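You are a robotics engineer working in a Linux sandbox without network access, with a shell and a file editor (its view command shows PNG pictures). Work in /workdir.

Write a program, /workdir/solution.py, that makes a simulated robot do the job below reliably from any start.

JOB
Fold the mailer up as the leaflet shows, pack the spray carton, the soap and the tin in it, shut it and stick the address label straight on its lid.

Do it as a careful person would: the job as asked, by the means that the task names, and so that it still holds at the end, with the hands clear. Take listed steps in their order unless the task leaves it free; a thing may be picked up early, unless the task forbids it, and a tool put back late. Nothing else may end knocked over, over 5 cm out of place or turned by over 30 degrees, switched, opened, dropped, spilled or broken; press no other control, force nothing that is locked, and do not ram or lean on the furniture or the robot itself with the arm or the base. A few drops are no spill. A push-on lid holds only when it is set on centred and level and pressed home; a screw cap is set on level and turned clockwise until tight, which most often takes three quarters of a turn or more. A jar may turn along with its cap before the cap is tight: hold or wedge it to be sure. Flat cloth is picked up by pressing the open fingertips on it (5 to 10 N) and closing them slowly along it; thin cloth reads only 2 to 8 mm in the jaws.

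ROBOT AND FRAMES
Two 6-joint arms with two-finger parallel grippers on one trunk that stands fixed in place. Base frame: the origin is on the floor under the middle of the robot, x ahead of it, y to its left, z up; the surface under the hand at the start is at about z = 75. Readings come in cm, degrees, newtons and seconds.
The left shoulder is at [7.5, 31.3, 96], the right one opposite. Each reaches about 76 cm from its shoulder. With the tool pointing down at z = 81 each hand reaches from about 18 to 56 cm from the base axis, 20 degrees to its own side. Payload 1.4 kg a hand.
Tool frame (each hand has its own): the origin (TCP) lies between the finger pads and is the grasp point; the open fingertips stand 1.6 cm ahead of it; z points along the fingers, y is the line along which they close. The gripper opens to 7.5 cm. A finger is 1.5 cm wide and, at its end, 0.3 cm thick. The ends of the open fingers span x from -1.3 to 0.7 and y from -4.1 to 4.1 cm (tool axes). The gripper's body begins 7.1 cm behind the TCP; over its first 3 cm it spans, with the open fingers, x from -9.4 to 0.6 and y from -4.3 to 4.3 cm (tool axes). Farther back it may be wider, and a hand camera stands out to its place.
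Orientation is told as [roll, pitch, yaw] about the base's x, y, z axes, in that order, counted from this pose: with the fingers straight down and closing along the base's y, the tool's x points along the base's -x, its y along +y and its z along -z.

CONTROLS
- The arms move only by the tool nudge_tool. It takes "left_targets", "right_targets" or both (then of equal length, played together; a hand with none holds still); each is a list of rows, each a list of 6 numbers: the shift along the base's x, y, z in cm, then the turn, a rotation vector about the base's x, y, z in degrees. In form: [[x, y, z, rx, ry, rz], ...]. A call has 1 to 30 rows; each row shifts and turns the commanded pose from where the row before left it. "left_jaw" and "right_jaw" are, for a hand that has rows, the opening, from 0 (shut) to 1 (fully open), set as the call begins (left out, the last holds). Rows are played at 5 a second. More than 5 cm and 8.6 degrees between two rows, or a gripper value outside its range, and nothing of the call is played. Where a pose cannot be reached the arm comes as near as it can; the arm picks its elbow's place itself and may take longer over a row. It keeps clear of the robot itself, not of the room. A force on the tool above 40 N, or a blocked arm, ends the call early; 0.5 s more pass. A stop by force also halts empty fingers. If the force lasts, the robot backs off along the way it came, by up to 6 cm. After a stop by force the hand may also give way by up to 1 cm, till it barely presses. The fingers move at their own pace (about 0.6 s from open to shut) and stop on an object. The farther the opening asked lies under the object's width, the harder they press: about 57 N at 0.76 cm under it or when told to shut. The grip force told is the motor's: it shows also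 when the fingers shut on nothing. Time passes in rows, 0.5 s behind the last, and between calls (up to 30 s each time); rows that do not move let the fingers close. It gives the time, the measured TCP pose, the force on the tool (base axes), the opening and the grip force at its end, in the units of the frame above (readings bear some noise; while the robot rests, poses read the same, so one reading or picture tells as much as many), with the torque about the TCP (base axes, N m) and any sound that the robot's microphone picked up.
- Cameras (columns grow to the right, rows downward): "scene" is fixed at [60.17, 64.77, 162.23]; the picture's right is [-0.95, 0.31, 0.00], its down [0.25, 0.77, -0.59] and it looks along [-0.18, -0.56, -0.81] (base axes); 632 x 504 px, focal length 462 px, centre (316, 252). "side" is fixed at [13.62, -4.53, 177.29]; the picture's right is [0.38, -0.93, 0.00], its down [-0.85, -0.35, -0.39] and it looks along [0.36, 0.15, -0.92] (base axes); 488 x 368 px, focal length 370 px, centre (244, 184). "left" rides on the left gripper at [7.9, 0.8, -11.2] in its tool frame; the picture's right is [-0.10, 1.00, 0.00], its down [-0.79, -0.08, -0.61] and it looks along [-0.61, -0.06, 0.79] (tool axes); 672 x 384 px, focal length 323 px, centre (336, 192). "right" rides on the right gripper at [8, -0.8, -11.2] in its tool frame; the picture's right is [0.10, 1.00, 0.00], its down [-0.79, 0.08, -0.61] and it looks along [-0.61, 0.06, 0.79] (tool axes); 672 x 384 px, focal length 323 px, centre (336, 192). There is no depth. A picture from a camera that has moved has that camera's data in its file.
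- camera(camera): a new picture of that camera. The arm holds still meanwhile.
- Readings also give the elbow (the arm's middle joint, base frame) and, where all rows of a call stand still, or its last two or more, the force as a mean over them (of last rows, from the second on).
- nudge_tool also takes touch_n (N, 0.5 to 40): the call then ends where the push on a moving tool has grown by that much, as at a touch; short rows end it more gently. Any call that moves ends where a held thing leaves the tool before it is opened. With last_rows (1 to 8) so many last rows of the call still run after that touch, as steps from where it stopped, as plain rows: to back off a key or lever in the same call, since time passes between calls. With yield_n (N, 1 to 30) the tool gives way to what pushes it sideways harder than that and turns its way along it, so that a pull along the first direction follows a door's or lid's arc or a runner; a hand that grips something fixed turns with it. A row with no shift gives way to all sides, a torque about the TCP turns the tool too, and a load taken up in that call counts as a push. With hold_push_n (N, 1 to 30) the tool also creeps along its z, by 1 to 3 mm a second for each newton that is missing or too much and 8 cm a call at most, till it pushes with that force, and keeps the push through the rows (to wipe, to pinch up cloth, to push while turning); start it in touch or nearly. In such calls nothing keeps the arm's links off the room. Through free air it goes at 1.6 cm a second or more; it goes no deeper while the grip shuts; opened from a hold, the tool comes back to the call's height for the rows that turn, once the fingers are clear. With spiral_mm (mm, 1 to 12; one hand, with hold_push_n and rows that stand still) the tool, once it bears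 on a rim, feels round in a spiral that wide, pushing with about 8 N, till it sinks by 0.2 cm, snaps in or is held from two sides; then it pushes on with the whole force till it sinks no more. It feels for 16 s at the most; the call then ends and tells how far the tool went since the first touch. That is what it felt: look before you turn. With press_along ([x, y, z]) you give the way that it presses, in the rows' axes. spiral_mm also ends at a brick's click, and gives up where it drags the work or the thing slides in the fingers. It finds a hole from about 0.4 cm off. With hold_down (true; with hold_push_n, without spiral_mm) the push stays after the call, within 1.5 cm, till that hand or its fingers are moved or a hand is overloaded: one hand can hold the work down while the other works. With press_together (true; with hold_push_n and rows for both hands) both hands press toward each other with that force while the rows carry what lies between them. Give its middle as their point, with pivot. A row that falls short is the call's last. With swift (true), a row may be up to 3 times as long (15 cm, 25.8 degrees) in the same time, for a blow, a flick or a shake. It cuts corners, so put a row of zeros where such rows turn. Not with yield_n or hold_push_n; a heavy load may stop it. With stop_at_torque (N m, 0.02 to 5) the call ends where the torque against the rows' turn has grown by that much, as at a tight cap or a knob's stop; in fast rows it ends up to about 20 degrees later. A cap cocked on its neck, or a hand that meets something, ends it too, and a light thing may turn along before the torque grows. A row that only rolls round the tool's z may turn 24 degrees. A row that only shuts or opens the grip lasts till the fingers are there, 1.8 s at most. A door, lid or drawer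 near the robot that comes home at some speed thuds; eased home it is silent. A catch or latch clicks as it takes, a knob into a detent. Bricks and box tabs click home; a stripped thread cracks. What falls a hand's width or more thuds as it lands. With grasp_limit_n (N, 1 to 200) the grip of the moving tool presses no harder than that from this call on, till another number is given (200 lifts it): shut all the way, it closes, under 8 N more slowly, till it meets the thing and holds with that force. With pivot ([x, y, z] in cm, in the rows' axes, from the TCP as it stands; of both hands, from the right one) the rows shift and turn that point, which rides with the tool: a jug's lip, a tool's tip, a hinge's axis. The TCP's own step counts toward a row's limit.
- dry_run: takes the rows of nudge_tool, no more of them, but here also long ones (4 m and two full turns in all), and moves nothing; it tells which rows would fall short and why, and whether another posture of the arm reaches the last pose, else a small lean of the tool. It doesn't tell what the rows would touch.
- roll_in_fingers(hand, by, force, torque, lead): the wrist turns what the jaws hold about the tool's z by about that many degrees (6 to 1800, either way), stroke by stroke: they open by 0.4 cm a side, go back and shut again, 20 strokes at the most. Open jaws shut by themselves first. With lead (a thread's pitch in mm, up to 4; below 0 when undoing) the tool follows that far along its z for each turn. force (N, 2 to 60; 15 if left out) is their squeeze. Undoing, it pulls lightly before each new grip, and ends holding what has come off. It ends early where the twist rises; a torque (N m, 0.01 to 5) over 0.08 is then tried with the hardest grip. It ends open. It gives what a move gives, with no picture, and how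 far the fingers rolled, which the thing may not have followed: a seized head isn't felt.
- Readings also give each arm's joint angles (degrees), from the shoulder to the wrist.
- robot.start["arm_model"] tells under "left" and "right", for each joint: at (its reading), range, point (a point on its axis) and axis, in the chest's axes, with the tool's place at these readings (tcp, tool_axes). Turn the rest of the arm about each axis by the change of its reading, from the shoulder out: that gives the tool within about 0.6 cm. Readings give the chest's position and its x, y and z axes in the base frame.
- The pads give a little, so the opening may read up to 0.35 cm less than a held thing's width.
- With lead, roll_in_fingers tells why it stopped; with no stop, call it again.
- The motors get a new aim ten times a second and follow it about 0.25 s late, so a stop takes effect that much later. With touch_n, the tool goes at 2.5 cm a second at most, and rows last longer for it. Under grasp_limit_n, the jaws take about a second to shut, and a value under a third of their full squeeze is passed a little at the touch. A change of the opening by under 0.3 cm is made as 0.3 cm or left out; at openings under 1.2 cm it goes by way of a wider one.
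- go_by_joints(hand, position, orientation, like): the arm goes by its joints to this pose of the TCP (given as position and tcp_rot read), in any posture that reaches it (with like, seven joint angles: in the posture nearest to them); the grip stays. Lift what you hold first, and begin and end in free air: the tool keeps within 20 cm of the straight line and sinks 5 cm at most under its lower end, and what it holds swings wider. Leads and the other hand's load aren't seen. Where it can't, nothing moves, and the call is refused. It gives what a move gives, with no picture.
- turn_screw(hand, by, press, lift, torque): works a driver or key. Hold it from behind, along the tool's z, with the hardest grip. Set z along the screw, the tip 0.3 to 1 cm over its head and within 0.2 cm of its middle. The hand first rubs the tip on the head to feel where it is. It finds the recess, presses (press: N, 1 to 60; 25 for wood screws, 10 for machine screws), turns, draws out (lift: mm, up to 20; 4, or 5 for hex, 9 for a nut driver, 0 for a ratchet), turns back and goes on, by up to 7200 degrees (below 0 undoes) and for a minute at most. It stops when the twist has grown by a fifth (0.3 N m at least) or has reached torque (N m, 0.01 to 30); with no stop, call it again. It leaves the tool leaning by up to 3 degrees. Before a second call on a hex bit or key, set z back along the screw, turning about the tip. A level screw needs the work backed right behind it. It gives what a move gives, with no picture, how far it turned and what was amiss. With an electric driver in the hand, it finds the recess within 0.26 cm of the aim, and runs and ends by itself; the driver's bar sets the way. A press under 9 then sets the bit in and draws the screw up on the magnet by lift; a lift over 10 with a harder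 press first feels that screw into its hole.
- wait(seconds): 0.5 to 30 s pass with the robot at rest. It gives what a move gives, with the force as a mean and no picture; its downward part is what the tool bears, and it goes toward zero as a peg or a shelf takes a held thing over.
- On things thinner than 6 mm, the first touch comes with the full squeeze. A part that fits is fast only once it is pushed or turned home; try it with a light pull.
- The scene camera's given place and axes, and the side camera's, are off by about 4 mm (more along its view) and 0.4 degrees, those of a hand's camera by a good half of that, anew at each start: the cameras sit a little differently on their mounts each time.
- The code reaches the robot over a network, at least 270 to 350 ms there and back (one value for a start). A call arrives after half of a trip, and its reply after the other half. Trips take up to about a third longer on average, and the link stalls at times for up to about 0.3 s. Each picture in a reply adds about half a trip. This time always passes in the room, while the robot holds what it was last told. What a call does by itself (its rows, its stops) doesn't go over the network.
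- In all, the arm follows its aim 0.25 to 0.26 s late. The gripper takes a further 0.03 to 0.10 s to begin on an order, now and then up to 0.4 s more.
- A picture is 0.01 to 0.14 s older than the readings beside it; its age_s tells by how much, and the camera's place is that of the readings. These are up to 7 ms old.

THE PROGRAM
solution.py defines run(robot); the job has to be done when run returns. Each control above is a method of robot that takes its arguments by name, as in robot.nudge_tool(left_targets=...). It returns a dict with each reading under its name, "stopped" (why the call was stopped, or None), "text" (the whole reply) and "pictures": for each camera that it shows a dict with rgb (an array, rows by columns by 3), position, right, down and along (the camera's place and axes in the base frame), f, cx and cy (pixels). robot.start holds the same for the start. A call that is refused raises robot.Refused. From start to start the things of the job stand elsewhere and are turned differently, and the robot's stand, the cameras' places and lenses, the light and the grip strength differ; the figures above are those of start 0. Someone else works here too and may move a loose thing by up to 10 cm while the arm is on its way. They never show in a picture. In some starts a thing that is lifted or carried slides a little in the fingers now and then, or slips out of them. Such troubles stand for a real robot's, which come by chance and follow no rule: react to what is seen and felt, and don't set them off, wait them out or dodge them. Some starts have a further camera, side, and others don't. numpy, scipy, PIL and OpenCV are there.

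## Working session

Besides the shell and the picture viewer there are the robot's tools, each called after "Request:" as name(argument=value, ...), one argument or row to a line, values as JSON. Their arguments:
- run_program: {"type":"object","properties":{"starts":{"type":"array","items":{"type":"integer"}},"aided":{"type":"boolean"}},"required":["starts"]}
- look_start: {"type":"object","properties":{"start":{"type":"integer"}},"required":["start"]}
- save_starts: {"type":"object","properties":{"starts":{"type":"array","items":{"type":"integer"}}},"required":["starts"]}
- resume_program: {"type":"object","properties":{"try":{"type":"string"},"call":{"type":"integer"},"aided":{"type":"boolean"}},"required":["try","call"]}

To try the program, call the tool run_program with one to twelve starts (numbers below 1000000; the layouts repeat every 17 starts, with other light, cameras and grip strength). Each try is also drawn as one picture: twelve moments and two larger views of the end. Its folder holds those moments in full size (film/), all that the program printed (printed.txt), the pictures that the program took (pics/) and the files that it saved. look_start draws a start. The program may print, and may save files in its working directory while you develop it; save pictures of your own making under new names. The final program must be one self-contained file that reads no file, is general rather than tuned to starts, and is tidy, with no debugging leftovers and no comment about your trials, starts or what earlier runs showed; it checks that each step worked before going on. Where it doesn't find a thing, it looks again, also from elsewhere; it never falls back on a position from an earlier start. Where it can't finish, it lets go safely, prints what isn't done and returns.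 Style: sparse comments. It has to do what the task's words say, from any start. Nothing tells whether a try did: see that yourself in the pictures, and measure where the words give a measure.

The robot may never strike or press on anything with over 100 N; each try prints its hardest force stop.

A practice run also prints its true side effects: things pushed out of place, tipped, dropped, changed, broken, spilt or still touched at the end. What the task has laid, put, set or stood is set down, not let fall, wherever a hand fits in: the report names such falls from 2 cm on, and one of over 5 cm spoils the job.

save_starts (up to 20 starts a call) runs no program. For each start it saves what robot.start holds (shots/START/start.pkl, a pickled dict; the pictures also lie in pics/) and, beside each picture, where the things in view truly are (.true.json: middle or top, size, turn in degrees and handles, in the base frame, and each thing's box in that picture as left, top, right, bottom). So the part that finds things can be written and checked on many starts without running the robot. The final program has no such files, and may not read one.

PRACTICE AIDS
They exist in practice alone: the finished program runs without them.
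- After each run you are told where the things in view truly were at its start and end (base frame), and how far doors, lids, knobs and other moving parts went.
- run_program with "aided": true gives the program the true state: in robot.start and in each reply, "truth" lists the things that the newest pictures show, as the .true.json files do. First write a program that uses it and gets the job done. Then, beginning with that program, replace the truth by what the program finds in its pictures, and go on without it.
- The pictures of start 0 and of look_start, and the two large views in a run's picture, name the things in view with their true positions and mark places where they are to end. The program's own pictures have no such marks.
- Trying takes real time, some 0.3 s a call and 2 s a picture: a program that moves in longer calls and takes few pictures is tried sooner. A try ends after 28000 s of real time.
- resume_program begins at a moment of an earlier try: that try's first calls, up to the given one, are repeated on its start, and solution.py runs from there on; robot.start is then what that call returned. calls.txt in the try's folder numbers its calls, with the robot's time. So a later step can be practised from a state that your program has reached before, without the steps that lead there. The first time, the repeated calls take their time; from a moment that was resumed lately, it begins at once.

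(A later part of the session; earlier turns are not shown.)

```bash
cd /workdir; python3 dev/o.py 109 78 | cut -c1-220; python3 dev/o.py 109 80 | cut -c1-200 | tail -12
```

```text
### 109_start78
== survey call 0 t 0 | @29.0,2.5,-22
== clear_table call 20 t 23 | @29.0,2.5,-22
 !! 39 ["right hand out of reach, approached as far as the arm can: row 7 (row 7: the arm would meet the robot's body; short by 2.1 cm and 2.0 degrees)"]
 !! 41 ["right hand out of reach, approached as far as the arm can: row 1 (row 1: the arm would meet the robot's body; short by 3.1 cm and 3.0 degrees)"]
 !! 43 ["right hand out of reach, approached as far as the arm can: row 1 (row 1: the arm would meet the robot's body; short by 1.3 cm and 1.0 degrees)"]
 !! 44 ["right hand out of reach, approached as far as the arm can: row 1 (row 1: the arm would meet the robot's body; short by 1.4 cm and 1.0 degrees)"]
 !! 47 ["right hand out of reach, approached as far as the arm can: row 3 (row 3: the arm would meet the robot's body; short by 0.4 cm and 0.0 degrees)"]
 !! 49 ["right hand out of reach, approached as far as the arm can: row 1 (row 1: the arm would meet the robot's body; short by 3.4 cm and 1.0 degrees)"]
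 !! 51 ["right hand out of reach, approached as far as the arm can: row 1 (row 1: the arm would meet the robot's body; short by 1.2 cm and 1.0 degrees)"]
 !! 52 ["right hand out of reach, approached as far as the arm can: row 1 (row 1: the arm would meet the robot's body; short by 1.3 cm and 1.0 degrees)"]
 !! 55 ["right hand out of reach, approached as far as the arm can: row 4 (row 4: the arm would meet the robot's body; short by 2.9 cm and 0.0 degrees)"]
 !! 57 ["right hand out of reach, approached as far as the arm can: row 1 (row 1: the arm would meet the robot's body; short by 3.2 cm and 1.0 degrees)"]
 !! 59 ["right hand out of reach, approached as far as the arm can: row 1 (row 1: the arm would meet the robot's body; short by 1.2 cm and 1.0 degrees)"]
 !! 60 ["right hand out of reach, approached as far as the arm can: row 1 (row 1: the arm would meet the robot's body; short by 1.2 cm and 1.0 degrees)"]
 !! 64 ["right hand out of reach, approached as far as the arm can: row 4 (row 4: the arm would meet the robot's body; short by 2.8 cm and 0.0 degrees)"]
 !! 66 ["right hand out of reach, approached as far as the arm can: row 1 (row 1: the arm would meet the robot's body; short by 3.3 cm and 1.0 degrees)"]
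 !! 68 ["right hand out of reach, approached as far as the arm can: row 1 (row 1: the arm would meet the robot's body; short by 1.1 cm and 1.0 degrees)"]
 !! 69 ["right hand out of reach, approached as far as the arm can: row 1 (row 1: the arm would meet the robot's body; short by 1.3 cm and 1.0 degrees)"]
 !! 72 ["right hand out of reach, approached as far as the arm can: row 4 (row 4: the arm would meet the robot's body; short by 2.6 cm and 0.0 degrees)"]
 !! 74 ["right hand out of reach, approached as far as the arm can: row 1 (row 1: the arm would meet the robot's body; short by 3.3 cm and 1.0 degrees)"]
 !! 76 ["right hand out of reach, approached as far as the arm can: row 1 (row 1: the arm would meet the robot's body; short by 1.2 cm and 1.0 degrees)"]
 !! 77 ["right hand out of reach, approached as far as the arm can: row 1 (row 1: the arm would meet the robot's body; short by 1.3 cm and 1.0 degrees)"]
 !! 80 ["right hand out of reach, approached as far as the arm can: row 4 (row 4: the arm would meet the robot's body; short by 2.6 cm and 0.0 degrees)"]
 !! 82 ["right hand out of reach, approached as far as the arm can: row 1 (row 1: the arm would meet the robot's body; short by 3.1 cm and 1.0 degrees)"]
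 !! 84 ["right hand out of reach, approached as far as the arm can: row 1 (row 1: the arm would meet the robot's body; short by 1.2 cm and 1.0 degrees)"]
 !! 85 ["right hand out of reach, approached as far as the arm can: row 1 (row 1: the arm would meet the robot's body; short by 1.4 cm and 0.0 degrees)"]
== drag call 88 t 124 | @29.0,2.5,-22
== raise_flaps 1 call 110 t 159 | @34.4,11.7,-1
== raise_flaps -1 call 140 t 212 | lbear=97 linn=22 ltop=2 @34.5,11.8,-1
== crease_back call 170 t 267 | lbear=94 rbear=96 rinn=15 rtop=2 @34.5,11.8,-1
== fold_front call 205 t 334 | back=46 lbear=90 rbear=90 @40.8,11.9,0
== bar_walls call 278 t 470 | back=39 front=72 lbear=96 lfear=104 rfear=103 @42.5,11.8,0
== roll_wall -1 call 328 t 542 | back=88 front=86 lbear=90 lfear=102 @40.7,18.1,0
== seat_wall -1 call 338 t 567 | rfear=90 rinn=133 rout=90 rtop=27 @40.8,18.1,0
 !! 358 ['heard: click, click']
== unbar call 362 t 612 | rinn=90 rtop=91 @40.9,18.1,1
== roll_wall 1 call 374 t 627 | @41.6,9.4,0
== seat_wall 1 call 384 t 650 | lbear=89 lfear=89 linn=64 lout=89 ltop=98 @41.8,9.3,-1
 !! 388 ['heard: click, click']
== leave_walls call 392 t 665 | linn=91 ltop=90 @41.9,9.5,-1
== pack spray carton call 401 t 675 | @41.7,10.0,-2
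 !! 415 ['the left forearm leant on something, up to 5 N']
== pack tin call 419 t 716 | back=89 @42.0,10.1,-3
== pack soap call 445 t 760 | @42.0,10.1,-3
 !! 446 ["right hand out of reach, approached as far as the arm can: row 8 (row 8: the arm would meet the robot's body; short by 1.9 cm and 1.0 degrees)"]
 !! 448 ["right hand out of reach, approached as far as the arm can: row 1 (row 1: the arm would meet the robot's body; short by 2.7 cm and 1.0 degrees)"]
 !! 450 ["right hand out of reach, approached as far as the arm can: row 1 (row 1: the arm would meet the robot's body; short by 1.2 cm and 1.0 degrees)"]
 !! 451 ["right hand out of reach, approached as far as the arm can: row 1 (row 1: the arm would meet the robot's body; short by 1.4 cm and 2.0 degrees)"]
 !! 454 ["right hand out of reach, approached as far as the arm can: row 3 (row 3: the arm would meet the robot's body; short by 2.1 cm and 1.0 degrees)"]
 !! 456 ["right hand out of reach, approached as far as the arm can: row 1 (row 1: the arm would meet the robot's body; short by 3.3 cm and 1.0 degrees)"]
 !! 458 ["right hand out of reach, approached as far as the arm can: row 1 (row 1: the arm would meet the robot's body; short by 1.1 cm and 1.0 degrees)"]
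 !! 459 ["right hand out of reach, approached as far as the arm can: row 1 (row 1: the arm would meet the robot's body; short by 1.4 cm and 1.0 degrees)"]
 !! 462 ["right hand out of reach, approached as far as the arm can: row 4 (row 4: the arm would meet the robot's body; short by 2.6 cm and 0.0 degrees)"]
 !! 464 ["right hand out of reach, approached as far as the arm can: row 1 (row 1: the arm would meet the robot's body; short by 3.2 cm and 1.0 degrees)"]
 !! 466 ["right hand out of reach, approached as far as the arm can: row 1 (row 1: the arm would meet the robot's body; short by 1.3 cm and 1.0 degrees)"]
 !! 467 ["right hand out of reach, approached as far as the arm can: row 1 (row 1: the arm would meet the robot's body; short by 1.3 cm and 1.0 degrees)"]
 !! 473 ["right hand out of reach, approached as far as the arm can: row 2 (row 2: the arm would meet the robot's body; short by 1.1 cm and 0.0 degrees)"]
 !! 475 ["right hand out of reach, approached as far as the arm can: row 1 (row 1: the arm would meet the robot's body; short by 1.5 cm and 1.0 degrees)"]
 !! 483 ["right hand out of reach, approached as far as the arm can: row 8 (row 8: the arm would meet the robot's body; short by 2.1 cm and 1.0 degrees)"]
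 !! 485 ["right hand out of reach, approached as far as the arm can: row 1 (row 1: the arm would meet the robot's body; short by 3.9 cm and 1.0 degrees)"]
 !! 487 ["right hand out of reach, approached as far as the arm can: row 1 (row 1: the arm would meet the robot's body; short by 1.2 cm and 1.0 degrees)"]
 !! 488 ["right hand out of reach, approached as far as the arm can: row 1 (row 1: the arm would meet the robot's body; short by 1.4 cm and 2.0 degrees)"]
 !! 491 ["right hand out of reach, approached as far as the arm can: row 3 (row 3: the arm would meet the robot's body; short by 2.7 cm and 1.0 degrees)"]
 !! 493 ["right hand out of reach, approached as far as the arm can: row 1 (row 1: the arm would meet the robot's body; short by 3.2 cm and 1.0 degrees)"]
 !! 495 ["right hand out of reach, approached as far as the arm can: row 1 (row 1: the arm would meet the robot's body; short by 1.2 cm and 1.0 degrees)"]
 !! 496 ["right hand out of reach, approached as far as the arm can: row 1 (row 1: the arm would meet the robot's body; short by 1.3 cm and 1.0 degrees)"]
 !! 499 ["right hand out of reach, approached as far as the arm can: row 4 (row 4: the arm would meet the robot's body; short by 2.7 cm and 0.0 degrees)"]
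 !! 501 ["right hand out of reach, approached as far as the arm can: row 1 (row 1: the arm would meet the robot's body; short by 3.3 cm and 1.0 degrees)"]
 !! 503 ["right hand out of reach, approached as far as the arm can: row 1 (row 1: the arm would meet the robot's body; short by 1.2 cm and 1.0 degrees)"]
 !! 504 ["right hand out of reach, approached as far as the arm can: row 1 (row 1: the arm would meet the robot's body; short by 1.3 cm and 1.0 degrees)"]
 !! 510 ["right hand out of reach, approached as far as the arm can: row 2 (row 2: the arm would meet the robot's body; short by 1.1 cm and 0.0 degrees)"]
 !! 512 ["right hand out of reach, approached as far as the arm can: row 1 (row 1: the arm would meet the robot's body; short by 1.5 cm and 1.0 degrees)"]
 !! 520 ["right hand out of reach, approached as far as the arm can: row 8 (row 8: the arm would meet the robot's body; short by 2.2 cm and 1.0 degrees)"]
 !! 522 ["right hand out of reach, approached as far as the arm can: row 1 (row 1: the arm would meet the robot's body; short by 3.8 cm and 1.0 degrees)"]
 !! 524 ["right hand out of reach, approached as far as the arm can: row 1 (row 1: the arm would meet the robot's body; short by 1.3 cm and 1.0 degrees)"]
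 !! 525 ["right hand out of reach, approached as far as the arm can: row 1 (row 1: the arm would meet the robot's body; short by 1.3 cm and 1.0 degrees)"]
 !! 528 ["right hand out of reach, approached as far as the arm can: row 3 (row 3: the arm would meet the robot's body; short by 2.9 cm and 2.0 degrees)"]
 !! 530 ["right hand out of reach, approached as far as the arm can: row 1 (row 1: the arm would meet the robot's body; short by 3.4 cm and 1.0 degrees)"]
 !! 532 ["right hand out of reach, approached as far as the arm can: row 1 (row 1: the arm would meet the robot's body; short by 1.2 cm and 1.0 degrees)"]
 !! 533 ["right hand out of reach, approached as far as the arm can: row 1 (row 1: the arm would meet the robot's body; short by 1.3 cm and 1.0 degrees)"]
 !! 536 ["right hand out of reach, approached as far as the arm can: row 4 (row 4: the arm would meet the robot's body; short by 2.7 cm and 0.0 degrees)"]
 !! 538 ["right hand out of reach, approached as far as the arm can: row 1 (row 1: the arm would meet the robot's body; short by 3.2 cm and 1.0 degrees)"]
 !! 540 ["right hand out of reach, approached as far as the arm can: row 1 (row 1: the arm would meet the robot's body; short by 1.1 cm and 1.0 degrees)"]
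 !! 541 ["right hand out of reach, approached as far as the arm can: row 1 (row 1: the arm would meet the robot's body; short by 1.4 cm and 1.0 degrees)"]
 !! 547 ["right hand out of reach, approached as far as the arm can: row 2 (row 2: the arm would meet the robot's body; short by 1.0 cm and 0.0 degrees)"]
 !! 549 ["right hand out of reach, approached as far as the arm can: row 1 (row 1: the arm would meet the robot's body; short by 1.5 cm and 1.0 degrees)"]
 !! 557 ["right hand out of reach, approached as far as the arm can: row 8 (row 8: the arm would meet the robot's body; short by 2.4 cm and 1.0 degrees)"]
 !! 559 ["right hand out of reach, approached as far as the arm can: row 1 (row 1: the arm would meet the robot's body; short by 3.8 cm and 1.0 degrees)"]
 !! 561 ["right hand out of reach, approached as far as the arm can: row 1 (row 1: the arm would meet the robot's body; short by 1.1 cm and 1.0 degrees)"]
 !! 562 ["right hand out of reach, approached as far as the arm can: row 1 (row 1: the arm would meet the robot's body; short by 1.3 cm and 2.0 degrees)"]
 !! 565 ["right hand out of reach, approached as far as the arm can: row 3 (row 3: the arm would meet the robot's body; short by 2.3 cm and 1.0 degrees)"]
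 !! 567 ["right hand out of reach, approached as far as the arm can: row 1 (row 1: the arm would meet the robot's body; short by 3.2 cm and 2.0 degrees)"]
 !! 569 ["right hand out of reach, approached as far as the arm can: row 1 (row 1: the arm would meet the robot's body; short by 1.2 cm and 1.0 degrees)"]
 !! 570 ["right hand out of reach, approached as far as the arm can: row 1 (row 1: the arm would meet the robot's body; short by 1.3 cm and 1.0 degrees)"]
 !! 573 ["right hand out of reach, approached as far as the arm can: row 4 (row 4: the arm would meet the robot's body; short by 2.6 cm and 1.0 degrees)"]
 !! 575 ["right hand out of reach, approached as far as the arm can: row 1 (row 1: the arm would meet the robot's body; short by 3.2 cm and 1.0 degrees)"]
 !! 577 ["right hand out of reach, approached as far as the arm can: row 1 (row 1: the arm would meet the robot's body; short by 1.2 cm and 1.0 degrees)"]
 !! 578 ["right hand out of reach, approached as far as the arm can: row 1 (row 1: the arm would meet the robot's body; short by 1.4 cm and 1.0 degrees)"]
 !! 584 ["right hand out of reach, approached as far as the arm can: row 2 (row 2: the arm would meet the robot's body; short by 1.2 cm and 0.0 degrees)"]
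 !! 586 ["right hand out of reach, approached as far as the arm can: row 1 (row 1: the arm would meet the robot's body; short by 1.5 cm and 1.0 degrees)"]
 !! 594 ["right hand out of reach, approached as far as the arm can: row 8 (row 8: the arm would meet the robot's body; short by 1.9 cm and 1.0 degrees)"]
 !! 596 ["right hand out of reach, approached as far as the arm can: row 1 (row 1: the arm would meet the robot's body; short by 3.8 cm and 1.0 degrees)"]
 !! 598 ["right hand out of reach, approached as far as the arm can: row 1 (row 1: the arm would meet the robot's body; short by 1.3 cm and 1.0 degrees)"]
 !! 599 ["right hand out of reach, approached as far as the arm can: row 1 (row 1: the arm would meet the robot's body; short by 1.4 cm and 2.0 degrees)"]
 !! 602 ["right hand out of reach, approached as far as the arm can: row 3 (row 3: the arm would meet the robot's body; short by 2.8 cm and 1.0 degrees)"]
 !! 604 ["right hand out of reach, approached as far as the arm can: row 1 (row 1: the arm would meet the robot's body; short by 3.4 cm and 1.0 degrees)"]
 !! 606 ["right hand out of reach, approached as far as the arm can: row 1 (row 1: the arm would meet the robot's body; short by 1.1 cm and 1.0 degrees)"]
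 !! 607 ["right hand out of reach, approached as far as the arm can: row 1 (row 1: the arm would meet the robot's body; short by 1.3 cm and 1.0 degrees)"]
 !! 610 ["right hand out of reach, approached as far as the arm can: row 4 (row 4: the arm would meet the robot's body; short by 2.5 cm and 0.0 degrees)"]
 !! 612 ["right hand out of reach, approached as far as the arm can: row 1 (row 1: the arm would meet the robot's body; short by 3.2 cm and 1.0 degrees)"]
 !! 614 ["right hand out of reach, approached as far as the arm can: row 1 (row 1: the arm would meet the robot's body; short by 1.1 cm and 1.0 degrees)"]
 !! 615 ["right hand out of reach, approached as far as the arm can: row 1 (row 1: the arm would meet the robot's body; short by 1.4 cm and 1.0 degrees)"]
 !! 621 ["right hand out of reach, approached as far as the arm can: row 2 (row 2: the arm would meet the robot's body; short by 1.0 cm and 0.0 degrees)"]
 !! 623 ["right hand out of reach, approached as far as the arm can: row 1 (row 1: the arm would meet the robot's body; short by 1.5 cm and 1.0 degrees)"]
== EXC call 630 Failed('the soap could not be packed') ['pack:43'] | @42.0,10.1,-3
== roll_wall -1 call 318 t 520 | back=87 front=87 lfear=101 @40.8,15.7,0
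== seat_wall -1 call 328 t 543 | lbear=92 rfear=91 rinn=64 rout=89 rtop=98 @40.9,15.8,0
 !! 332 ['heard: click, click']
== unbar call 336 t 557 | rinn=89 rtop=91 @41.1,15.8,1
== roll_wall 1 call 348 t 570 | @42.1,9.4,0
== seat_wall 1 call 358 t 593 | lbear=89 lfear=89 linn=72 lout=89 ltop=92 @42.3,9.3,0
 !! 362 ['heard: click, click']
== leave_walls call 366 t 608 | linn=90 ltop=90 @42.3,9.4,-1
== pack spray carton call 375 t 617 | @41.7,9.8,-1
 !! 389 ['the left forearm leant on something, up to 9 N']
== pack tin call 393 t 660 | back=89 lid=-2 @42.3,10.0,-4
== EXC call 426 Failed('the tin would not stay put') ['pack:38', 'pick:20', 'approach:70'] | @42.4,9.3,-6
```

```bash
cd /workdir; grep -h "label\|addre" runs/109_start{77,81,84,83}/o.txt | cut -c1-220; grep -h " | F " runs/109_start*/o.txt | cut -c1-160 | head -60
```

```text
  @20 addre [ 39.8 -24.9 -32. ] err [ 0.2  0.1 -0. ] 376 0.98
== take_label call 542 t 946 | lid=92 rwin=89 tuck=88 @40.6,1.2,-1
  @545 addre [ 39.9 -24.7 -31.9] err [0.3 0.3 0.1] 70 1.0
  @547 addre [ 39.7 -24.7 -31.2] err [0.1 0.3 0.8] 66 1.0
 label 562 (array([-0.3, -1.8, 10.4]), np.float64(0.4), 26, 99, 0.99) true (array([-0.4, -1.8, 10.2]), 1.0)
== stick_label call 562 t 975 |  @40.6,1.2,-1
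 label 586 (array([-0.1, -1.9,  7.1]), np.float64(-0.0), -2, 273, 1.0) true (array([ 0. , -1.9,  7. ]), 0.0)
  @20 addre [ 61.2 -36.8   3.7] err [-0.   0.4 -0.3] 363 0.97
== take_label call 541 t 920 | lid=92 lwin=89 rwin=89 tuck=88 @40.7,0.4,0
  @544 addre [ 61.2 -36.8   4. ] err [-0.   0.4  0. ] 70 1.0
  @546 addre [ 61.  -36.9   4.7] err [-0.2  0.3  0.7] 67 1.0
 label 560 (array([ 0.1, -2.4, 10.7]), np.float64(0.9), 27, 85, 0.99) true (array([ 0. , -2.3, 10.7]), 0.0)
 label 564 (array([-0.3, -1.9, 10.7]), np.float64(1.1), 25, 86, 1.0) true (array([-0.4, -1.8, 10.6]), -1.0)
== stick_label call 564 t 953 |  @40.7,0.4,0
 label 588 (array([-0.4, -2. ,  7.1]), np.float64(-1.0), -2, 203, 1.0) true (array([-0.3, -1.8,  7. ]), -1.0)
  @20 addre [ 56.3 -14.6 -16.2] err [-0.5  0.4 -0.2] 459 0.97
== take_label call 498 t 850 | lid=91 tuck=88 @40.8,0.7,0
  @501 addre [ 56.3 -14.6 -16.1] err [-0.5  0.4 -0.1] 70 1.0
  @503 addre [ 56.3 -14.6 -16.3] err [-0.5  0.4 -0.3] 59 1.0
 label 517 (array([ 0. , -2.1, 10.4]), np.float64(1.3), 22, 71, 0.75) true (array([ 0. , -2.1, 10.5]), 1.0)
== stick_label call 517 t 876 |  @40.8,0.7,0
 label 541 (array([ 0.2, -1.7,  7.1]), np.float64(0.2), -2, 258, 0.99) true (array([ 0.2, -1.6,  7. ]), 0.0)
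  @20 addre [ 63.  -32.5  -6.5] err [-0.5  0.4 -0.5] 437 0.96
== take_label call 521 t 865 | lid=92 lwin=89 rwin=89 tuck=88 @41.3,0.5,1
  @524 addre [ 63.1 -32.5  -6.4] err [-0.4  0.4 -0.4] 70 1.0
  @526 addre [ 62.7 -32.5  -5.7] err [-0.8  0.4  0.3] 66 1.0
== EXC call 532 Unreachable('the left hand cannot reach [43.  6. 91.]') ['take_label:46'] |  @41.3,0.5,1
  @197 L77 at [41.5 12.  -1.8] err [ 0.7 -0.3 -0.8] 400 0.43 rtop:-1/5 ltop:12/1 | F 87.1/88.6 B 47.6/45.9
  @203 L77 at [41.2 12.  -0.2] err [ 0.4 -0.1 -0.2] 752 0.92 ltop:7/1 lbear:90/96 linn:16/22 | F 88.0/88.4 B 45.0/45.1
  @215 L86 at [41.2 12.   0.3] err [ 0.4 -0.   0.3] 1232 0.95 ltop:6/1 linn:15/22 | F 77.9/78.3 B 44.7/44.9
  @228 L86 at [41.5 11.8 -1.7] err [0.3 0.  0.3] 1245 0.93 linn:15/22 | F 77.5/77.5 B 44.3/44.5
  @240 L97 at [41.8 11.9 -0.1] err [ 0.4 -0.1 -0.1] 1126 0.95 linn:15/22 | F 77.8/77.5 B 44.1/44.5
  @295 L152 at [40.7 18.1  0.1] err [0.4 0.1 0.1] 612 0.94 ltop:7/1 lbear:94/89 | F 89.5/89.5 B 89.9/90.9
  @300 L152 at [40.7 18.1  0.1] err [0.4 0.1 0.1] 613 0.93 ltop:8/1 | F 87.1/87.1 B 87.2/87.6
  @225 L77 at [42.7 12.2 -3.7] err [ 1.2  0.2 -3.7] 494 0.52 front:82/88 | F 82.4/88.2 B 47.6/46.0
  @231 L77 at [41.5 11.9  0.3] err [0.  0.1 0.3] 709 0.93 lbear:89/136 | F 87.2/88.3 B 42.9/42.8
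  @243 L86 at [41.7 11.8  0.3] err [0.1 0.1 0.3] 1035 0.93  | F 78.9/78.0 B 38.9/39.1
  @256 L86 at [42.1 11.5 -1.9] err [0.  0.  0.1] 1035 0.9  | F 78.9/77.4 B 39.1/39.1
  @268 L97 at [42.4 11.9  0.2] err [-0.1  0.1  0.2] 974 0.89  | F 78.5/77.5 B 39.2/39.1
  @323 L152 at [40.7 18.4  0.3] err [0.  0.3 0.3] 547 0.96 lfear:90/102 rfear:87/103 | F 88.1/87.1 B 89.8/90.8
  @328 L152 at [40.7 18.4  0.3] err [0.  0.3 0.3] 541 0.95 lfear:90/102 rfear:87/103 | F 86.7/85.7 B 87.6/88.2
  @189 L77 at [41.9  6.3 -3.4] err [ 0.7 -0.2 -2.4] 445 0.58  | F 87.7/88.6 B 48.0/46.0
  @195 L77 at [41.2  6.2 -0.7] err [ 0.2 -0.1 -0.7] 567 0.84  | F 88.4/88.8 B 44.9/44.9
  @207 L86 at [41.1  6.2 -0.4] err [ 0.  -0.1 -0.4] 1181 0.95  | F 78.0/78.0 B 44.1/44.4
  @220 L86 at [41.4  6.  -2.5] err [ 0.  -0.1 -0.5] 1262 0.93  | F 77.4/77.1 B 43.8/44.2
  @232 L97 at [41.7  6.1 -1.3] err [ 0.1 -0.1 -0.3] 1032 0.94  | F 77.8/77.3 B 43.8/44.2
  @287 L152 at [40.5 14.   1.3] err [0.1 0.  0.3] 553 0.84  | F 86.2/84.8 B 90.0/90.9
  @298 L152 at [40.6 14.1  1.6] err [ 0.   0.1 -0.4] 787 0.86  | F 83.6/80.6 B 61.6/62.7
  @304 L145 at [40.6 13.9  2. ] err [ 0.  -0.1  0. ] 1412 0.93 back:46/63 | F 84.0/80.6 B 45.6/62.7
  @309 L102 at [40.7 13.9  2. ] err [ 0.1 -0.1  0. ] 823 0.84 rfear:98/103 | F 82.2/80.6 B 45.7/46.4
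  @215 L77 at [41.6  7.7 -1. ] err [ 0.3  0.1 -1. ] 488 0.6 ltop:7/1 | F 87.2/88.5 B 47.8/46.1
  @221 L77 at [41.1  7.8  1.1] err [-0.   0.3  0.1] 631 0.92  | F 87.6/88.8 B 46.6/46.0
  @233 L86 at [41.1  7.7  1.6] err [-0.1  0.2  0.6] 1053 0.95  | F 78.2/77.8 B 45.7/45.6
  @246 L86 at [41.3  7.6 -0.6] err [-0.2  0.4  0.4] 1090 0.9  | F 78.0/77.5 B 45.2/45.2
  @258 L97 at [41.5  7.6  0.3] err [-0.1  0.3  0.3] 910 0.92  | F 78.2/77.6 B 45.0/45.2
  @313 L152 at [40.7 16.1  0.4] err [-0.1  0.4  0.4] 549 0.92 rfear:87/103 lfear:93/103 | F 88.8/88.3 B 90.4/90.7
  @318 L152 at [40.7 16.1  0.4] err [-0.1  0.4  0.4] 542 0.82 rfear:87/103 lfear:93/101 | F 87.8/87.2 B 86.9/86.8
  @176 L77 at [41.9  3.1 -1.6] err [ 0.2 -0.  -0.6] 549 0.67  | F 89.3/88.4 B 47.7/46.2
  @182 L77 at [41.7  3.1 -0. ] err [ 0.   0.2 -0. ] 687 0.94  | F 88.4/88.3 B 45.7/46.1
  @194 L86 at [41.7  3.1  0.4] err [-0.1  0.2  0.4] 1079 0.95  | F 77.9/78.2 B 45.1/45.7
  @207 L86 at [42.1  2.9 -1.7] err [0.  0.3 0.3] 1160 0.95  | F 77.5/77.6 B 44.7/45.2
  @219 L97 at [42.3  3.  -0.5] err [-0.1  0.2  0.5] 911 0.93  | F 78.2/77.8 B 44.2/45.2
  @274 L152 at [40.6  3.  -0. ] err [-0.2  0.3 -0. ] 855 0.97 lfear:90/103 rfear:85/103 | F 95.6/92.5 B 89.5/91.0
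  @279 L152 at [40.7  3.  -0. ] err [-0.1  0.3 -0. ] 664 0.96 lfear:90/103 rfear:85/103 | F 93.4/92.5 B 78.9/79.1
  @299 L152 at [40.8  3.  -0.1] err [ 0.1  0.3 -0.1] 723 0.95 lfear:90/105 rfear:85/103 | F 81.9/82.3 B 88.2/88.3
  @304 L152 at [40.7  3.  -0.1] err [-0.   0.3 -0.1] 793 0.97 lfear:90/105 rfear:86/103 | F 85.3/84.3 B 89.1/90.4
  @314 L152 at [40.7  3.1 -0.3] err [ 0.1  0.4 -0.3] 594 0.96 lfear:90/105 rfear:86/103 | F 86.7/86.9 B 86.8/87.8
  @166 L77 at [41.9  2.9 -1.7] err [ 0.4 -0.  -0.7] 375 0.45  | F 86.1/88.4 B 47.4/45.4
  @172 L77 at [41.6  2.8 -0.5] err [ 0.   0.1 -0.5] 669 0.9 lbear:89/96 | F 87.6/88.3 B 44.7/44.8
  @184 L86 at [41.6  2.7 -0.2] err [-0.1  0.1 -0.2] 1143 0.96  | F 77.8/78.0 B 44.3/44.6
  @197 L86 at [42.1  2.5 -2.4] err [-0.   0.1 -0.4] 1188 0.93  | F 77.2/77.3 B 44.1/44.3
  @209 L97 at [42.4  2.8  0. ] err [-0.1  0.2  0. ] 1050 0.95  | F 77.4/77.1 B 43.8/44.3
  @264 L152 at [40.6  3.   0.6] err [-0.1  0.2  0.6] 650 0.94 lbear:95/89 | F 93.3/92.5 B 89.7/90.8
  @269 L152 at [40.6  3.   0.6] err [-0.1  0.2  0.6] 690 0.95  | F 93.4/92.5 B 81.3/81.5
  @288 L152 at [40.7  3.   0.6] err [ 0.1  0.2 -0.4] 684 0.96  | F 88.3/86.8 B 87.6/87.3
  @171 L77 at [41.8  2.7 -1.1] err [-0.2  0.1 -1.1] 433 0.52 rtop:1/6 linn:27/20 ltop:7/1 | F 87.2/87.7 B 48.8/46.0
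  @177 L77 at [41.5  2.7  0.5] err [-0.4  0.2  0.5] 613 0.8 rtop:-0/6 | F 88.2/87.9 B 45.7/45.9
  @189 L86 at [41.5  2.7  0.8] err [-0.5  0.3 -0.2] 1108 0.94 rtop:-0/6 | F 79.8/77.8 B 44.7/45.3
  @202 L86 at [42.   2.5 -1.6] err [-0.5  0.3  0.4] 1112 0.94  | F 79.4/77.0 B 44.4/44.9
  @214 L97 at [42.3  2.7  0.1] err [-0.5  0.3  0.1] 923 0.94 rtop:0/6 | F 78.0/77.0 B 44.0/44.9
  @269 L152 at [40.7  2.9  0.3] err [-0.4  0.3  0.3] 613 0.95 lfear:90/103 | F 93.0/92.5 B 90.8/91.5
  @274 L152 at [40.7  2.9  0.4] err [-0.4  0.3  0.4] 704 0.96 lfear:89/102 | F 91.8/92.5 B 81.2/81.3
  @291 L152 at [40.6  2.9  0.4] err [-0.4  0.3  0.4] 641 0.94 lfear:89/102 | F 86.0/87.7 B 85.5/85.5
  @167 L77 at [42.8 11.4 -3.2] err [ 0.6 -0.7 -3.2] 344 0.41 ltop:13/2 linn:28/20 rinn:21/14 | F 84.8/88.0 B 46.9/46.1
  @173 L77 at [41.8 12.1  0.6] err [-0.2  0.3 -0.4] 652 0.95 rtop:3/8 rinn:19/14 lbear:91/96 | F 87.6/88.3 B 44.8/44.8
  @185 L86 at [41.7 12.1  0.7] err [-0.4  0.3 -0.3] 1023 0.93 rtop:2/8 | F 80.0/78.3 B 44.0/44.4
  @198 L86 at [41.9 12.  -0.5] err [-0.4  0.4 -0.5] 1215 0.93 rinn:19/14 | F 80.1/77.5 B 43.7/44.2
```

```bash
cd /workdir; python3 dev/o.py 109 78 20:56 v | cut -c1-200; python3 dev/o.py 109 80 375:430 v | cut -c1-200; ls runs/109_start78 runs/109_start78/pics | head -30
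```

```text
### 109_start78
 @20 spray [53.7 31.5 166.4] err [0.2 -0.1 -0.6] 969 0.82
 @20 tin [27 31.8 -0.4] err [0.1 -0 -0] 149 0.99
 @20 soap [21.8 -29.1 72.8] err [0.1 0.2 -0.2] 247 0.86
 @20 addre [36.7 -28.4 18.4] err [-0.1 0.3 -0.6] 326 0.98
== clear_table call 20 t 23 | @29.0,2.5,-22
#21 L10 l [53 31.5 12.5] e [-0.3 -0.1 -0.5] F [-8 -1 -1] g 1.99 |
 @22 spray [53.7 31.5 166.5] err [0.2 -0.1 -0.5] 140 0.82
#23 L10 l [53.7 31.5 6.3] e [0.2 -0 -0.1] F [3 1 1] g 1.99 |
 @24 spray [53.8 31.4 166.2] err [0.3 -0.2 -0.8] 125 0.89
#25 L80 l [53.8 31.4 1.8] e [-0.1 -0 -0.1] F [5 0 9] g 1.99 |
#26 L81 l [56 32.5 1.8] e [0.6 0.6 0] F [-6 -2 6] g 1.99 |
#27 L82 l [56 32.5 7.8] e [0.1 0.6 0.5] F [-2 0 -2] g 1.99 |
 @28 spray [56.8 33.3 168.2] err [0.4 -0 -0.8] 144 0.96
#29 L83 l [56 32.5 13] e [-0 0.5 0.6] F [-2 -1 -2] g 1.99 |
#30 L10 l [26.8 31.7 12.5] e [-0.1 0.2 0.3] F [4 0 0] g 1.99 |
 @31 tin [27 31.8 0.1] err [0.1 0 -0] 36 1.0
#32 L10 l [27 31.8 6.1] e [0.2 0 -0.1] F [0 0 2] g 1.99 |
 @33 tin [27 31.8 0] err [0.1 -0 -0] 36 1.0
#34 L80 l [27 31.8 1.6] e [-0.3 -0 -0.2] F [-2 1 5] g 1.99 |
#35 L81 l [30.5 44 1.6] e [-0.1 0.7 -0.1] F [-3 -3 3] g 1.99 |
#36 L82 l [30.5 44 7.6] e [-0.3 0.1 0.2] F [-1 1 -3] g 1.99 |
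 @37 tin [30.8 44.6 -0.1] err [0.2 -0.2 -0] 36 1.0
#38 L83 l [30.5 44 13] e [-0.1 0.1 0.1] F [-1 0 -3] g 1.99 |
 !! 39 ["right hand out of reach, approached as far as the arm can: row 7 (row 7: the arm would meet the robot's body; short by 2.1 cm and 2.0 degrees)"]
#39 L10 r [23 -24 12.6] e [0 0 0] F [2 2 1] g 1.99 |
 @40 soap [21.6 -29 72.1] err [-0.1 0.3 -0.9] 84 0.8
 !! 41 ["right hand out of reach, approached as far as the arm can: row 1 (row 1: the arm would meet the robot's body; short by 3.1 cm and 3.0 degrees)"]
#41 L10 r [23 -24 12.6] e [0 0 0] F [2 3 1] g 1.99 |
 @42 soap [21.7 -28.9 71.9] err [-0 0.4 -1.1] 87 0.8
 !! 43 ["right hand out of reach, approached as far as the arm can: row 1 (row 1: the arm would meet the robot's body; short by 1.3 cm and 1.0 degrees)"]
#43 L80 r [23 -24 12.6] e [0 0 0] F [3 1 0] g 1.99 |
 !! 44 ["right hand out of reach, approached as far as the arm can: row 1 (row 1: the arm would meet the robot's body; short by 1.4 cm and 1.0 degrees)"]
#44 L81 r [23 -24 12.6] e [0 0 0] F [2 1 0] g 1.99 |
#45 L82 r [23 -24 18.6] e [-0.5 -0.2 -0.1] F [0 0 -3] g 1.99 |
 @46 soap [21.7 -28.9 72.2] err [-0 0.4 -0.8] 67 0.78
 !! 47 ["right hand out of reach, approached as far as the arm can: row 3 (row 3: the arm would meet the robot's body; short by 0.4 cm and 0.0 degrees)"]
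#47 L10 r [21.7 -27.4 14.7] e [0 0 0] F [1 2 1] g 1.99 |
 @48 soap [21.7 -29.2 72.5] err [-0 0.1 -0.5] 118 0.91
 !! 49 ["right hand out of reach, approached as far as the arm can: row 1 (row 1: the arm would meet the robot's body; short by 3.4 cm and 1.0 degrees)"]
#49 L10 r [21.7 -27.4 14.7] e [0 0 0] F [0 2 2] g 1.99 |
 @50 soap [21.7 -29.1 72.2] err [-0 0.2 -0.8] 117 0.91
 !! 51 ["right hand out of reach, approached as far as the arm can: row 1 (row 1: the arm would meet the robot's body; short by 1.2 cm and 1.0 degrees)"]
#51 L80 r [21.6 -27.4 14.7] e [0 0 0] F [0 2 1] g 1.99 |
 !! 52 ["right hand out of reach, approached as far as the arm can: row 1 (row 1: the arm would meet the robot's body; short by 1.3 cm and 1.0 degrees)"]
#52 L81 r [21.7 -27.4 14.6] e [0 0 0] F [0 1 2] g 1.99 |
#53 L82 r [21.7 -27.4 20.6] e [-0.3 -0.1 -0.3] F [0 0 -2] g 1.99 |
 @54 soap [21.6 -29.1 72.1] err [-0.1 0.2 -0.9] 105 0.73
 !! 55 ["right hand out of reach, approached as far as the arm can: row 4 (row 4: the arm would meet the robot's body; short by 2.9 cm and 0.0 degrees)"]
#55 L10 r [21.6 -28.7 14.9] e [0 0 0] F [0 2 1] g 1.99 |
 @56 soap [21.6 -29.2 72.6] err [-0.1 0.1 -0.4] 117 0.85
### 109_start80
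 @375 L206 at [41.7 9.9 -1] err [-0 0.1 0] 1090 0.9
== pack spray carton call 375 t 617 | @41.7,9.8,-1
#376 L83 l [-6.5 22 18] e [-0.2 0.1 0] F [-4 0 -1] g 2.59 |
#377 L10 l [48.6 44.8 12.5] e [-0.2 0.1 -0.1] F [-7 -3 -2] g 7.49 | tuck=1
 @378 spray [49.2 45 3.6] err [0.2 0.3 0.6] 103 0.57
#379 L10 l [49.2 45 5] e [0.1 0.2 -0] F [-4 -1 1] g 7.49 |
 @380 spray [49 45 3.7] err [-0 0.3 0.7] 182 0.84
#381 L21 l [49 45 0.5] e [0.1 0.2 0.1] F [0 0 2] g 7.49 |
#382 grip l 3.36 16.0
#383 L21 l [49 45 3.8] e [0 0.2 0.2] F [1 0 -3] g 3.36 |
#384 L10 l [2 2.6 11.5] e [-0.3 -0.1 -0.3] F [-5 3 -1] g 3.36 | back=89
 @388 L29 at [41.7 9.9 -0.9] err [-0 0.1 0.1] 835 0.89
 !! 389 ['the left forearm leant on something, up to 9 N']
#389 L29 l [3 2.6 3.2] e [0.6 0.1 0.4] F [1 0 1] g 3.36 | @=(42.4, 10.0, -5, 2)
#390 L29 l [3 2.6 1] e [-0.1 0.1 -0.1] F [1 1 1] g 3.36 | @=(42.4, 10.0, -5, 1) lid=-1
#391 grip l 4.06 0.0 @=(42.3, 10.0, -4, 0) lid=-2 rinn=90
#392 L30 l [-3 5.6 13] e [0.2 -0.3 0.4] F [4 -1 0] g 4.06 | tuck=0
#393 L87 l [-6.4 21.9 18] e [-0.2 -0.1 -0.1] F [-1 0 0] g 4.06 |
== pack tin call 393 t 660 | back=89 lid=-2 @42.3,10.0,-4
#394 L83 l [-6.4 21.9 18] e [-0.2 -0.1 -0] F [-3 -1 -1] g 4.06 |
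#395 L10 l [30.2 40.3 12.5] e [0.2 -0.1 0.4] F [2 0 0] g 7.46 |
#397 L60 l [31 38 20] e [-0.3 -0.3 -0.3] F [-4 0 -4] g 7.46 |
 @400 tin [30.8 41.2 0.1] err [-0.1 0.1 -0] 101 0.85
#401 L10 l [30.8 41.2 5] e [-0.1 -0.1 0] F [0 0 3] g 7.46 |
#403 L60 l [31 38 20] e [-0.2 -0.2 -0.3] F [-5 0 -3] g 7.46 |
 @406 tin [66.9 14.3 -0.2] err [36 -26.8 -0] 26 0.72
#407 L10 l [65.1 14.8 12.5] e [-0.2 -0.1 -0.3] F [-11 4 0] g 7.46 | @=(42.4, 9.4, -6, 0) lid=-1
#409 L60 l [31 38 20] e [0.2 0.1 0.3] F [4 0 1] g 7.46 |
 @412 tin [30.8 41.2 -0.4] err [-0.1 0.1 -0] 78 0.92
#413 L10 l [30.3 40.3 12.5] e [0.2 0 0.1] F [2 -1 2] g 7.46 |
 @414 tin [30.8 41.3 0] err [-0.1 0.2 -0] 30 0.83
#415 L10 l [30.8 41.3 5] e [0 -0 -0] F [2 -1 2] g 7.46 |
#417 L60 l [31 38 20] e [-0.2 -0.2 -0.2] F [-4 -1 -3] g 7.46 |
 @420 tin [66.9 14.3 -0.3] err [36 -26.8 -0] 26 0.72
#421 L10 l [65.1 14.8 12.5] e [0.1 -0.4 0] F [2 0 1] g 7.46 | @=(42.4, 9.3, -6, 0)
#423 L60 l [31 38 20] e [-0.1 0.4 0.2] F [4 0 2] g 7.46 |
 @426 tin [30.8 41.2 -0.1] err [-0.1 0.1 -0] 82 0.95
== EXC call 426 Failed('the tin would not stay put') ['pack:38', 'pick:20', 'approach:70'] | @42.4,9.3,-6
runs/109_start78:
calls.txt
film
film.png
hist.pkl
log.pkl
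o.txt
pics
printed.txt
solution.py

runs/109_start78/pics:
000_left.json
000_left.png
000_right.json
000_right.png
000_scene.json
000_scene.png
000_side.json
000_side.png
002_scene.json
002_scene.png
003_side.json
003_side.png
004_left.json
004_left.png
005_right.json
005_right.png
007_left.json
007_left.png
```

```bash
cd /workdir; python3 dev/o.py 109 79 255:312 v | cut -c1-200; python3 dev/o.py 109 82 | tail -4 | cut -c1-200; python3 dev/o.py 109 82 20:60 v | cut -c1-200; grep -c "leant" runs/10[0-9]_*/o.txt | grep -v ":0"
```

```text
### 109_start79
#255 grip l 0.2 50.7 @=(41.5, 6.3, -1, 3) lbear=89
#256 grip r 2.0 0.0 lbear=90 rbear=90
#257 L118 r [4.9 -9.4 5.5] e [-0.1 -0.1 0.1] F [-5 -3 1] g 2.0 |
#258 grip r 0.2 51.3 @=(41.5, 6.1, -1, 3) lbear=89
#259 L112 l [4 9.4 5.3] e [-0.3 -0.1 -0.1] F [4 -1 0] g 0.2 | @=(41.2, 6.1, 0, 3) rbear=91
#259 L112 r [4 -9.4 5.3] e [-0.1 0.2 0] F [3 1 -1] g 0.2 |
#260 L202 l [3.4 17.4 5.3] e [-0.6 0.2 -0.3] F [4 -1 -2] g 0.2 | @=(40.7, 14.4, 1, 1) rout=1
#260 L202 r [3.8 -1.4 5.3] e [-0.4 0.4 -0.3] F [-3 -3 1] g 0.2 |
#261 L112 l [2.3 9.4 4.4] e [-0.7 -0.2 -0.8] F [1 1 6] g 0.22 | @=(40.4, 14.1, 1, 0) lbear=90 rbear=90 rout=0
#261 L112 r [2.3 -9.4 4.4] e [-0.4 0.2 -0.6] F [3 3 5] g 0.2 |
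#262 L129 r [2.3 -9.4 4.4] e [-0.4 0.3 -0.5] F [2 4 -3] g 0.2 |
#263 grip r 2.0 0.0
#264 L130 r [3.3 -9.4 5.3] e [0.3 0.1 0.4] F [-4 -4 1] g 2.0 |
#265 grip r 0.2 51.0 back=91
#266 L15 r [3.3 -9.4 5.3] e [0.1 0.1 0.1] F [-2 -2 15] g 0.18 | @=(40.4, 14.0, 1, 0) lbear=89 rbear=91
#267 L107 l [2.3 9.4 4.4] e [-0.7 -0.3 -0.7] F [0 0 -2] g 0.22 |
#268 grip l 3.52 0.0
#269 L108 l [0.3 16.4 13.4] e [-0.4 -0.1 -0.1] F [-5 -2 -2] g 3.52 | lid=-2
#270 L131 l [-7 15 15] e [0.2 -0 0.4] F [3 0 1] g 7.5 |
 @274 L131 at [40.4 13.9 1.2] err [0 -0.1 0.2] 820 0.95
#275 L10 l [-1.1 4 8] e [0 -0.2 0.1] F [0 1 2] g 7.5 | lid=-1
#276 L134 l [-1.1 4 6.6] e [-0.2 -0.2 0.3] F [0 0 11] g 7.5 | front=69 lfear=108
#277 L135 l [-0.7 4 6.6] e [-0.6 -0.2 0.1] F [-3 0 16] g 6.68 | front=73
#278 L135 l [-0.3 4 6.4] e [-0.7 -0.2 0.2] F [-5 0 17] g 5.82 | @=(40.4, 14.1, 1, 0) front=78 lbear=90
#279 L135 l [0 4 6.2] e [-0.8 -0.1 0.2] F [-6 -1 19] g 4.96 | front=84 lfear=107
#280 L136 l [0 4 6.2] e [-0.8 -0.1 0.1] F [-2 2 21] g 4.96 | lfear=106
#281 L107 r [4.2 -9.4 5.3] e [0.2 0.3 0.3] F [-4 -5 1] g 0.18 | lid=-2
#282 grip r 3.48 0.1 front=85 rbear=89
#283 L108 r [2.2 -16.4 14.3] e [0.2 -0 0.2] F [-4 -1 0] g 3.48 | @=(40.4, 14.0, 1, 0) lbear=91 lid=-1
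 @287 L152 at [40.5 14 1.3] err [0.1 0 0.3] 553 0.84 | F 86.2/84.8 B 90.0/90.9
#288 L150 l [-0 3.9 6.2] e [-0.8 -0.1 0.1] F [-4 -1 22] g 4.96 |
#289 L150 l [-0 3.9 6.2] e [-0.8 -0 0.2] F [-5 0 23] g 4.96 | back=90
#290 L150 l [-0 3.9 6.2] e [-0.7 -0 0.2] F [-5 -1 23] g 4.96 |
#291 L150 l [-0 3.9 6.2] e [-0.6 0 0.2] F [-7 -1 23] g 4.96 | front=86 lfear=105
#292 L150 l [-0 3.9 6.2] e [-0.6 0 0.2] F [-7 1 22] g 4.96 | back=89
#293 L150 l [-0 3.9 6.2] e [-0.1 -0 0.2] F [-8 1 22] g 4.96 | back=84 front=87 lbear=90 lfear=102
#294 L150 l [-0 3.9 6.2] e [2.3 0.2 0] F [-1 -2 18] g 5.04 | @=(40.5, 14.0, 2, 1) back=63 front=81 lbear=88 lfear=101 lout=2
 @298 L152 at [40.6 14.1 1.6] err [0 0.1 -0.4] 787 0.86 | F 83.6/80.6 B 61.6/62.7
#299 L139 l [-7 15 15] e [0.3 0.1 0.3] F [2 1 1] g 5.02 | @=(40.6, 14.0, 2, 0) lbear=90 lout=0
#300 L87 l [-5.4 22.2 18] e [-0.1 0 -0.1] F [-6 1 -2] g 5.02 |
#300 L87 r [-6.6 -21.8 18] e [0.1 0.3 0.5] F [0 0 -2] g 3.48 |
 @304 L145 at [40.6 13.9 2] err [0 -0.1 0] 1412 0.93 back:46/63 | F 84.0/80.6 B 45.6/62.7
#305 L102 l [2.8 9.4 12.7] e [0.4 -0.1 -0.2] F [2 1 1] g 4.02 | back=46
#305 L102 r [2.8 -9.4 12.7] e [0 0.4 -0.1] F [-7 -8 -2] g 3.98 |
 @309 L102 at [40.7 13.9 2] err [0.1 -0.1 0] 823 0.84 rfear:98/103 | F 82.2/80.6 B 45.7/46.4
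#310 L103 l [5.4 9.4 8.4] e [-0.4 0.1 -0.3] F [-5 0 -1] g 4.02 |
#310 L103 r [5.4 -9.4 8.4] e [0.1 -0.4 -0.1] F [-10 -7 -1] g 3.98 |
== EXC call 310 Unreachable('the right hand cannot reach [47 5 81]') ['bar_walls:143', 'lay_bar:129', 'raise_back:114', 'take_back_ears:103'] | back=46 front=81 lfear=101 @40.6,14.0,2
 !! 332 ['heard: click, click']
== leave_walls call 336 t 545 | linn=90 ltop=90 @41.9,2.7,-1
== pack spray carton call 345 t 555 | @41.8,2.6,-1
== EXC call 348 Unreachable('the left hand cannot reach [50 35 90]') ['pack:38', 'pick:20', 'approach:66', 'find:66', 'find:60'] | @41.8,2.6,-1
### 109_start82
 @20 spray [50.4 34.5 79.7] err [-0.1 -0.2 -0.3] 783 0.71
 @20 tin [60.4 27.9 0.7] err [0.1 0 0] 261 0.98
 @20 soap [39 -32.1 62.9] err [0.1 0.2 -0.1] 466 0.7
 @20 addre [54.2 -31.4 16] err [0.1 0.2 0] 399 0.93
== clear_table call 20 t 22 | @37.9,2.0,-22
#21 L10 l [59.1 27.9 12.5] e [-0.4 0.2 -0.2] F [-10 0 -1] g 2.0 |
 @22 tin [60.8 27.8 0] err [0.5 -0.1 0] 36 1.0
#23 L10 l [60.8 27.8 6.1] e [-0.1 -0.1 -0] F [1 0 2] g 2.0 |
 @24 tin [60.9 27.9 -0] err [0.6 -0 0] 36 1.0
#25 L80 l [60.9 27.9 1.6] e [0 -0.4 0.3] F [-4 0 11] g 2.0 |
#26 L81 l [56.5 26 1.6] e [-0.1 -0.4 0.3] F [6 1 6] g 2.0 |
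#27 L82 l [56.5 26 7.6] e [0.1 -0.5 0.2] F [-6 1 -2] g 2.0 |
 @28 tin [56.5 25.7 0] err [0.5 -0.2 0] 36 1.0
#29 L83 l [56.5 26 13] e [-0.1 -0.4 -0.8] F [3 -2 0] g 2.0 |
== drag call 29 t 41 | @37.9,2.0,-22
#30 L96 l [0 13 6.3] e [0.1 -0.1 -0.1] F [-1 0 2] g 0.0 |
#30 L96 r [-0 -13 6.3] e [-0.2 0.2 -0.3] F [1 -1 0] g 0.0 |
 @34 L97 at [38 2.1 -21.8] err [0.1 0.1 0.2] 845 0.99
#35 L100 l [-0 13 0.3] e [-0.1 -0.1 -0] F [-1 0 10] g 0.0 |
#35 L100 r [0 -13 0.3] e [-0.3 -0.3 -0.4] F [0 1 8] g 0.0 |
#36 L101 l [-7.5 12 0.3] e [-0.4 -0.1 -0.1] F [5 1 5] g 0.0 | @=(36.5, 2.8, -7, 0)
#36 L101 r [2.2 -12.2 0.3] e [0.8 -0.1 -0.4] F [-5 -3 4] g 0.0 |
#37 L102 l [-7.5 12 4.3] e [0.2 -0 0.4] F [-1 -1 -2] g 0.0 |
#37 L102 r [2.2 -12.2 4.3] e [0.4 -0.1 0.3] F [1 0 -3] g 0.0 |
#38 L96 l [0 13 6.3] e [0.2 0.4 -0] F [0 0 2] g 0.0 |
#38 L96 r [0 -13 6.3] e [0.2 0 0.2] F [-2 -1 1] g 0.0 |
 @42 L97 at [36.6 2.9 -6.6] err [0.1 0.1 0.4] 871 0.98
#43 L100 l [0 13 0.3] e [-0.1 0 -0.1] F [-3 1 10] g 0.0 |
#43 L100 r [-0 -13 0.3] e [-0.3 -0.2 -0.4] F [1 0 7] g 0.0 |
#44 L101 l [-2.6 12.8 0.3] e [-0.7 -0 -0.1] F [4 1 5] g 0.0 | @=(36.0, 2.8, 0, 0)
#44 L101 r [0.4 -13 0.3] e [0.7 -0.4 -0.4] F [-5 -1 5] g 0.0 |
#45 L102 l [-2.6 12.8 4.3] e [-0 -0.4 0.4] F [1 0 -2] g 0.0 |
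#45 L102 r [0.4 -13 4.3] e [0.3 -0.6 0.2] F [0 1 -2] g 0.0 |
#46 L96 l [0 13 6.3] e [0 -0.2 0] F [0 1 3] g 0.0 |
#46 L96 r [0 -13 6.3] e [-0.3 -0.2 -0.3] F [1 -1 1] g 0.0 |
 @50 L97 at [36.1 2.9 -0.2] err [0.1 0.1 -0.2] 853 0.99
#51 L87 l [-6.1 22 18] e [0 0 0.3] F [2 -1 1] g 0.0 |
#51 L87 r [-5.9 -22 18] e [0.1 -0 0.3] F [0 1 0] g 0.0 |
== raise_flaps 1 call 51 t 72 | @36.0,2.8,0
#52 L10 r [7 -3.5 1.7] e [0 -0.1 0] F [-3 -3 2] g 0.0 |
#53 L12 r [7 -3.5 0.3] e [-0.6 -0.2 -0.7] F [-1 -1 22] g 0.0 |
#54 L10 l [1 22.6 8.3] e [-0.2 -0 -0] F [-6 0 0] g 4.98 |
 @57 L32 at [36.1 2.9 -0.2] err [0.1 0.1 -0.2] 792 1.0
#58 L10 l [1 22.6 1.5] e [0 -0.1 0] F [0 1 2] g 4.98 |
#59 L34 l [1 21.5 0.3] e [-0.5 -0.2 -0] F [-2 6 6] g 5.04 |
#60 L35 l [1 21.5 1.3] e [-0.5 -0.3 0.3] F [-1 8 -3] g 5.04 | linn=3 lout=2 ltop=3
runs/109_start78/o.txt:1
runs/109_start80/o.txt:1
```

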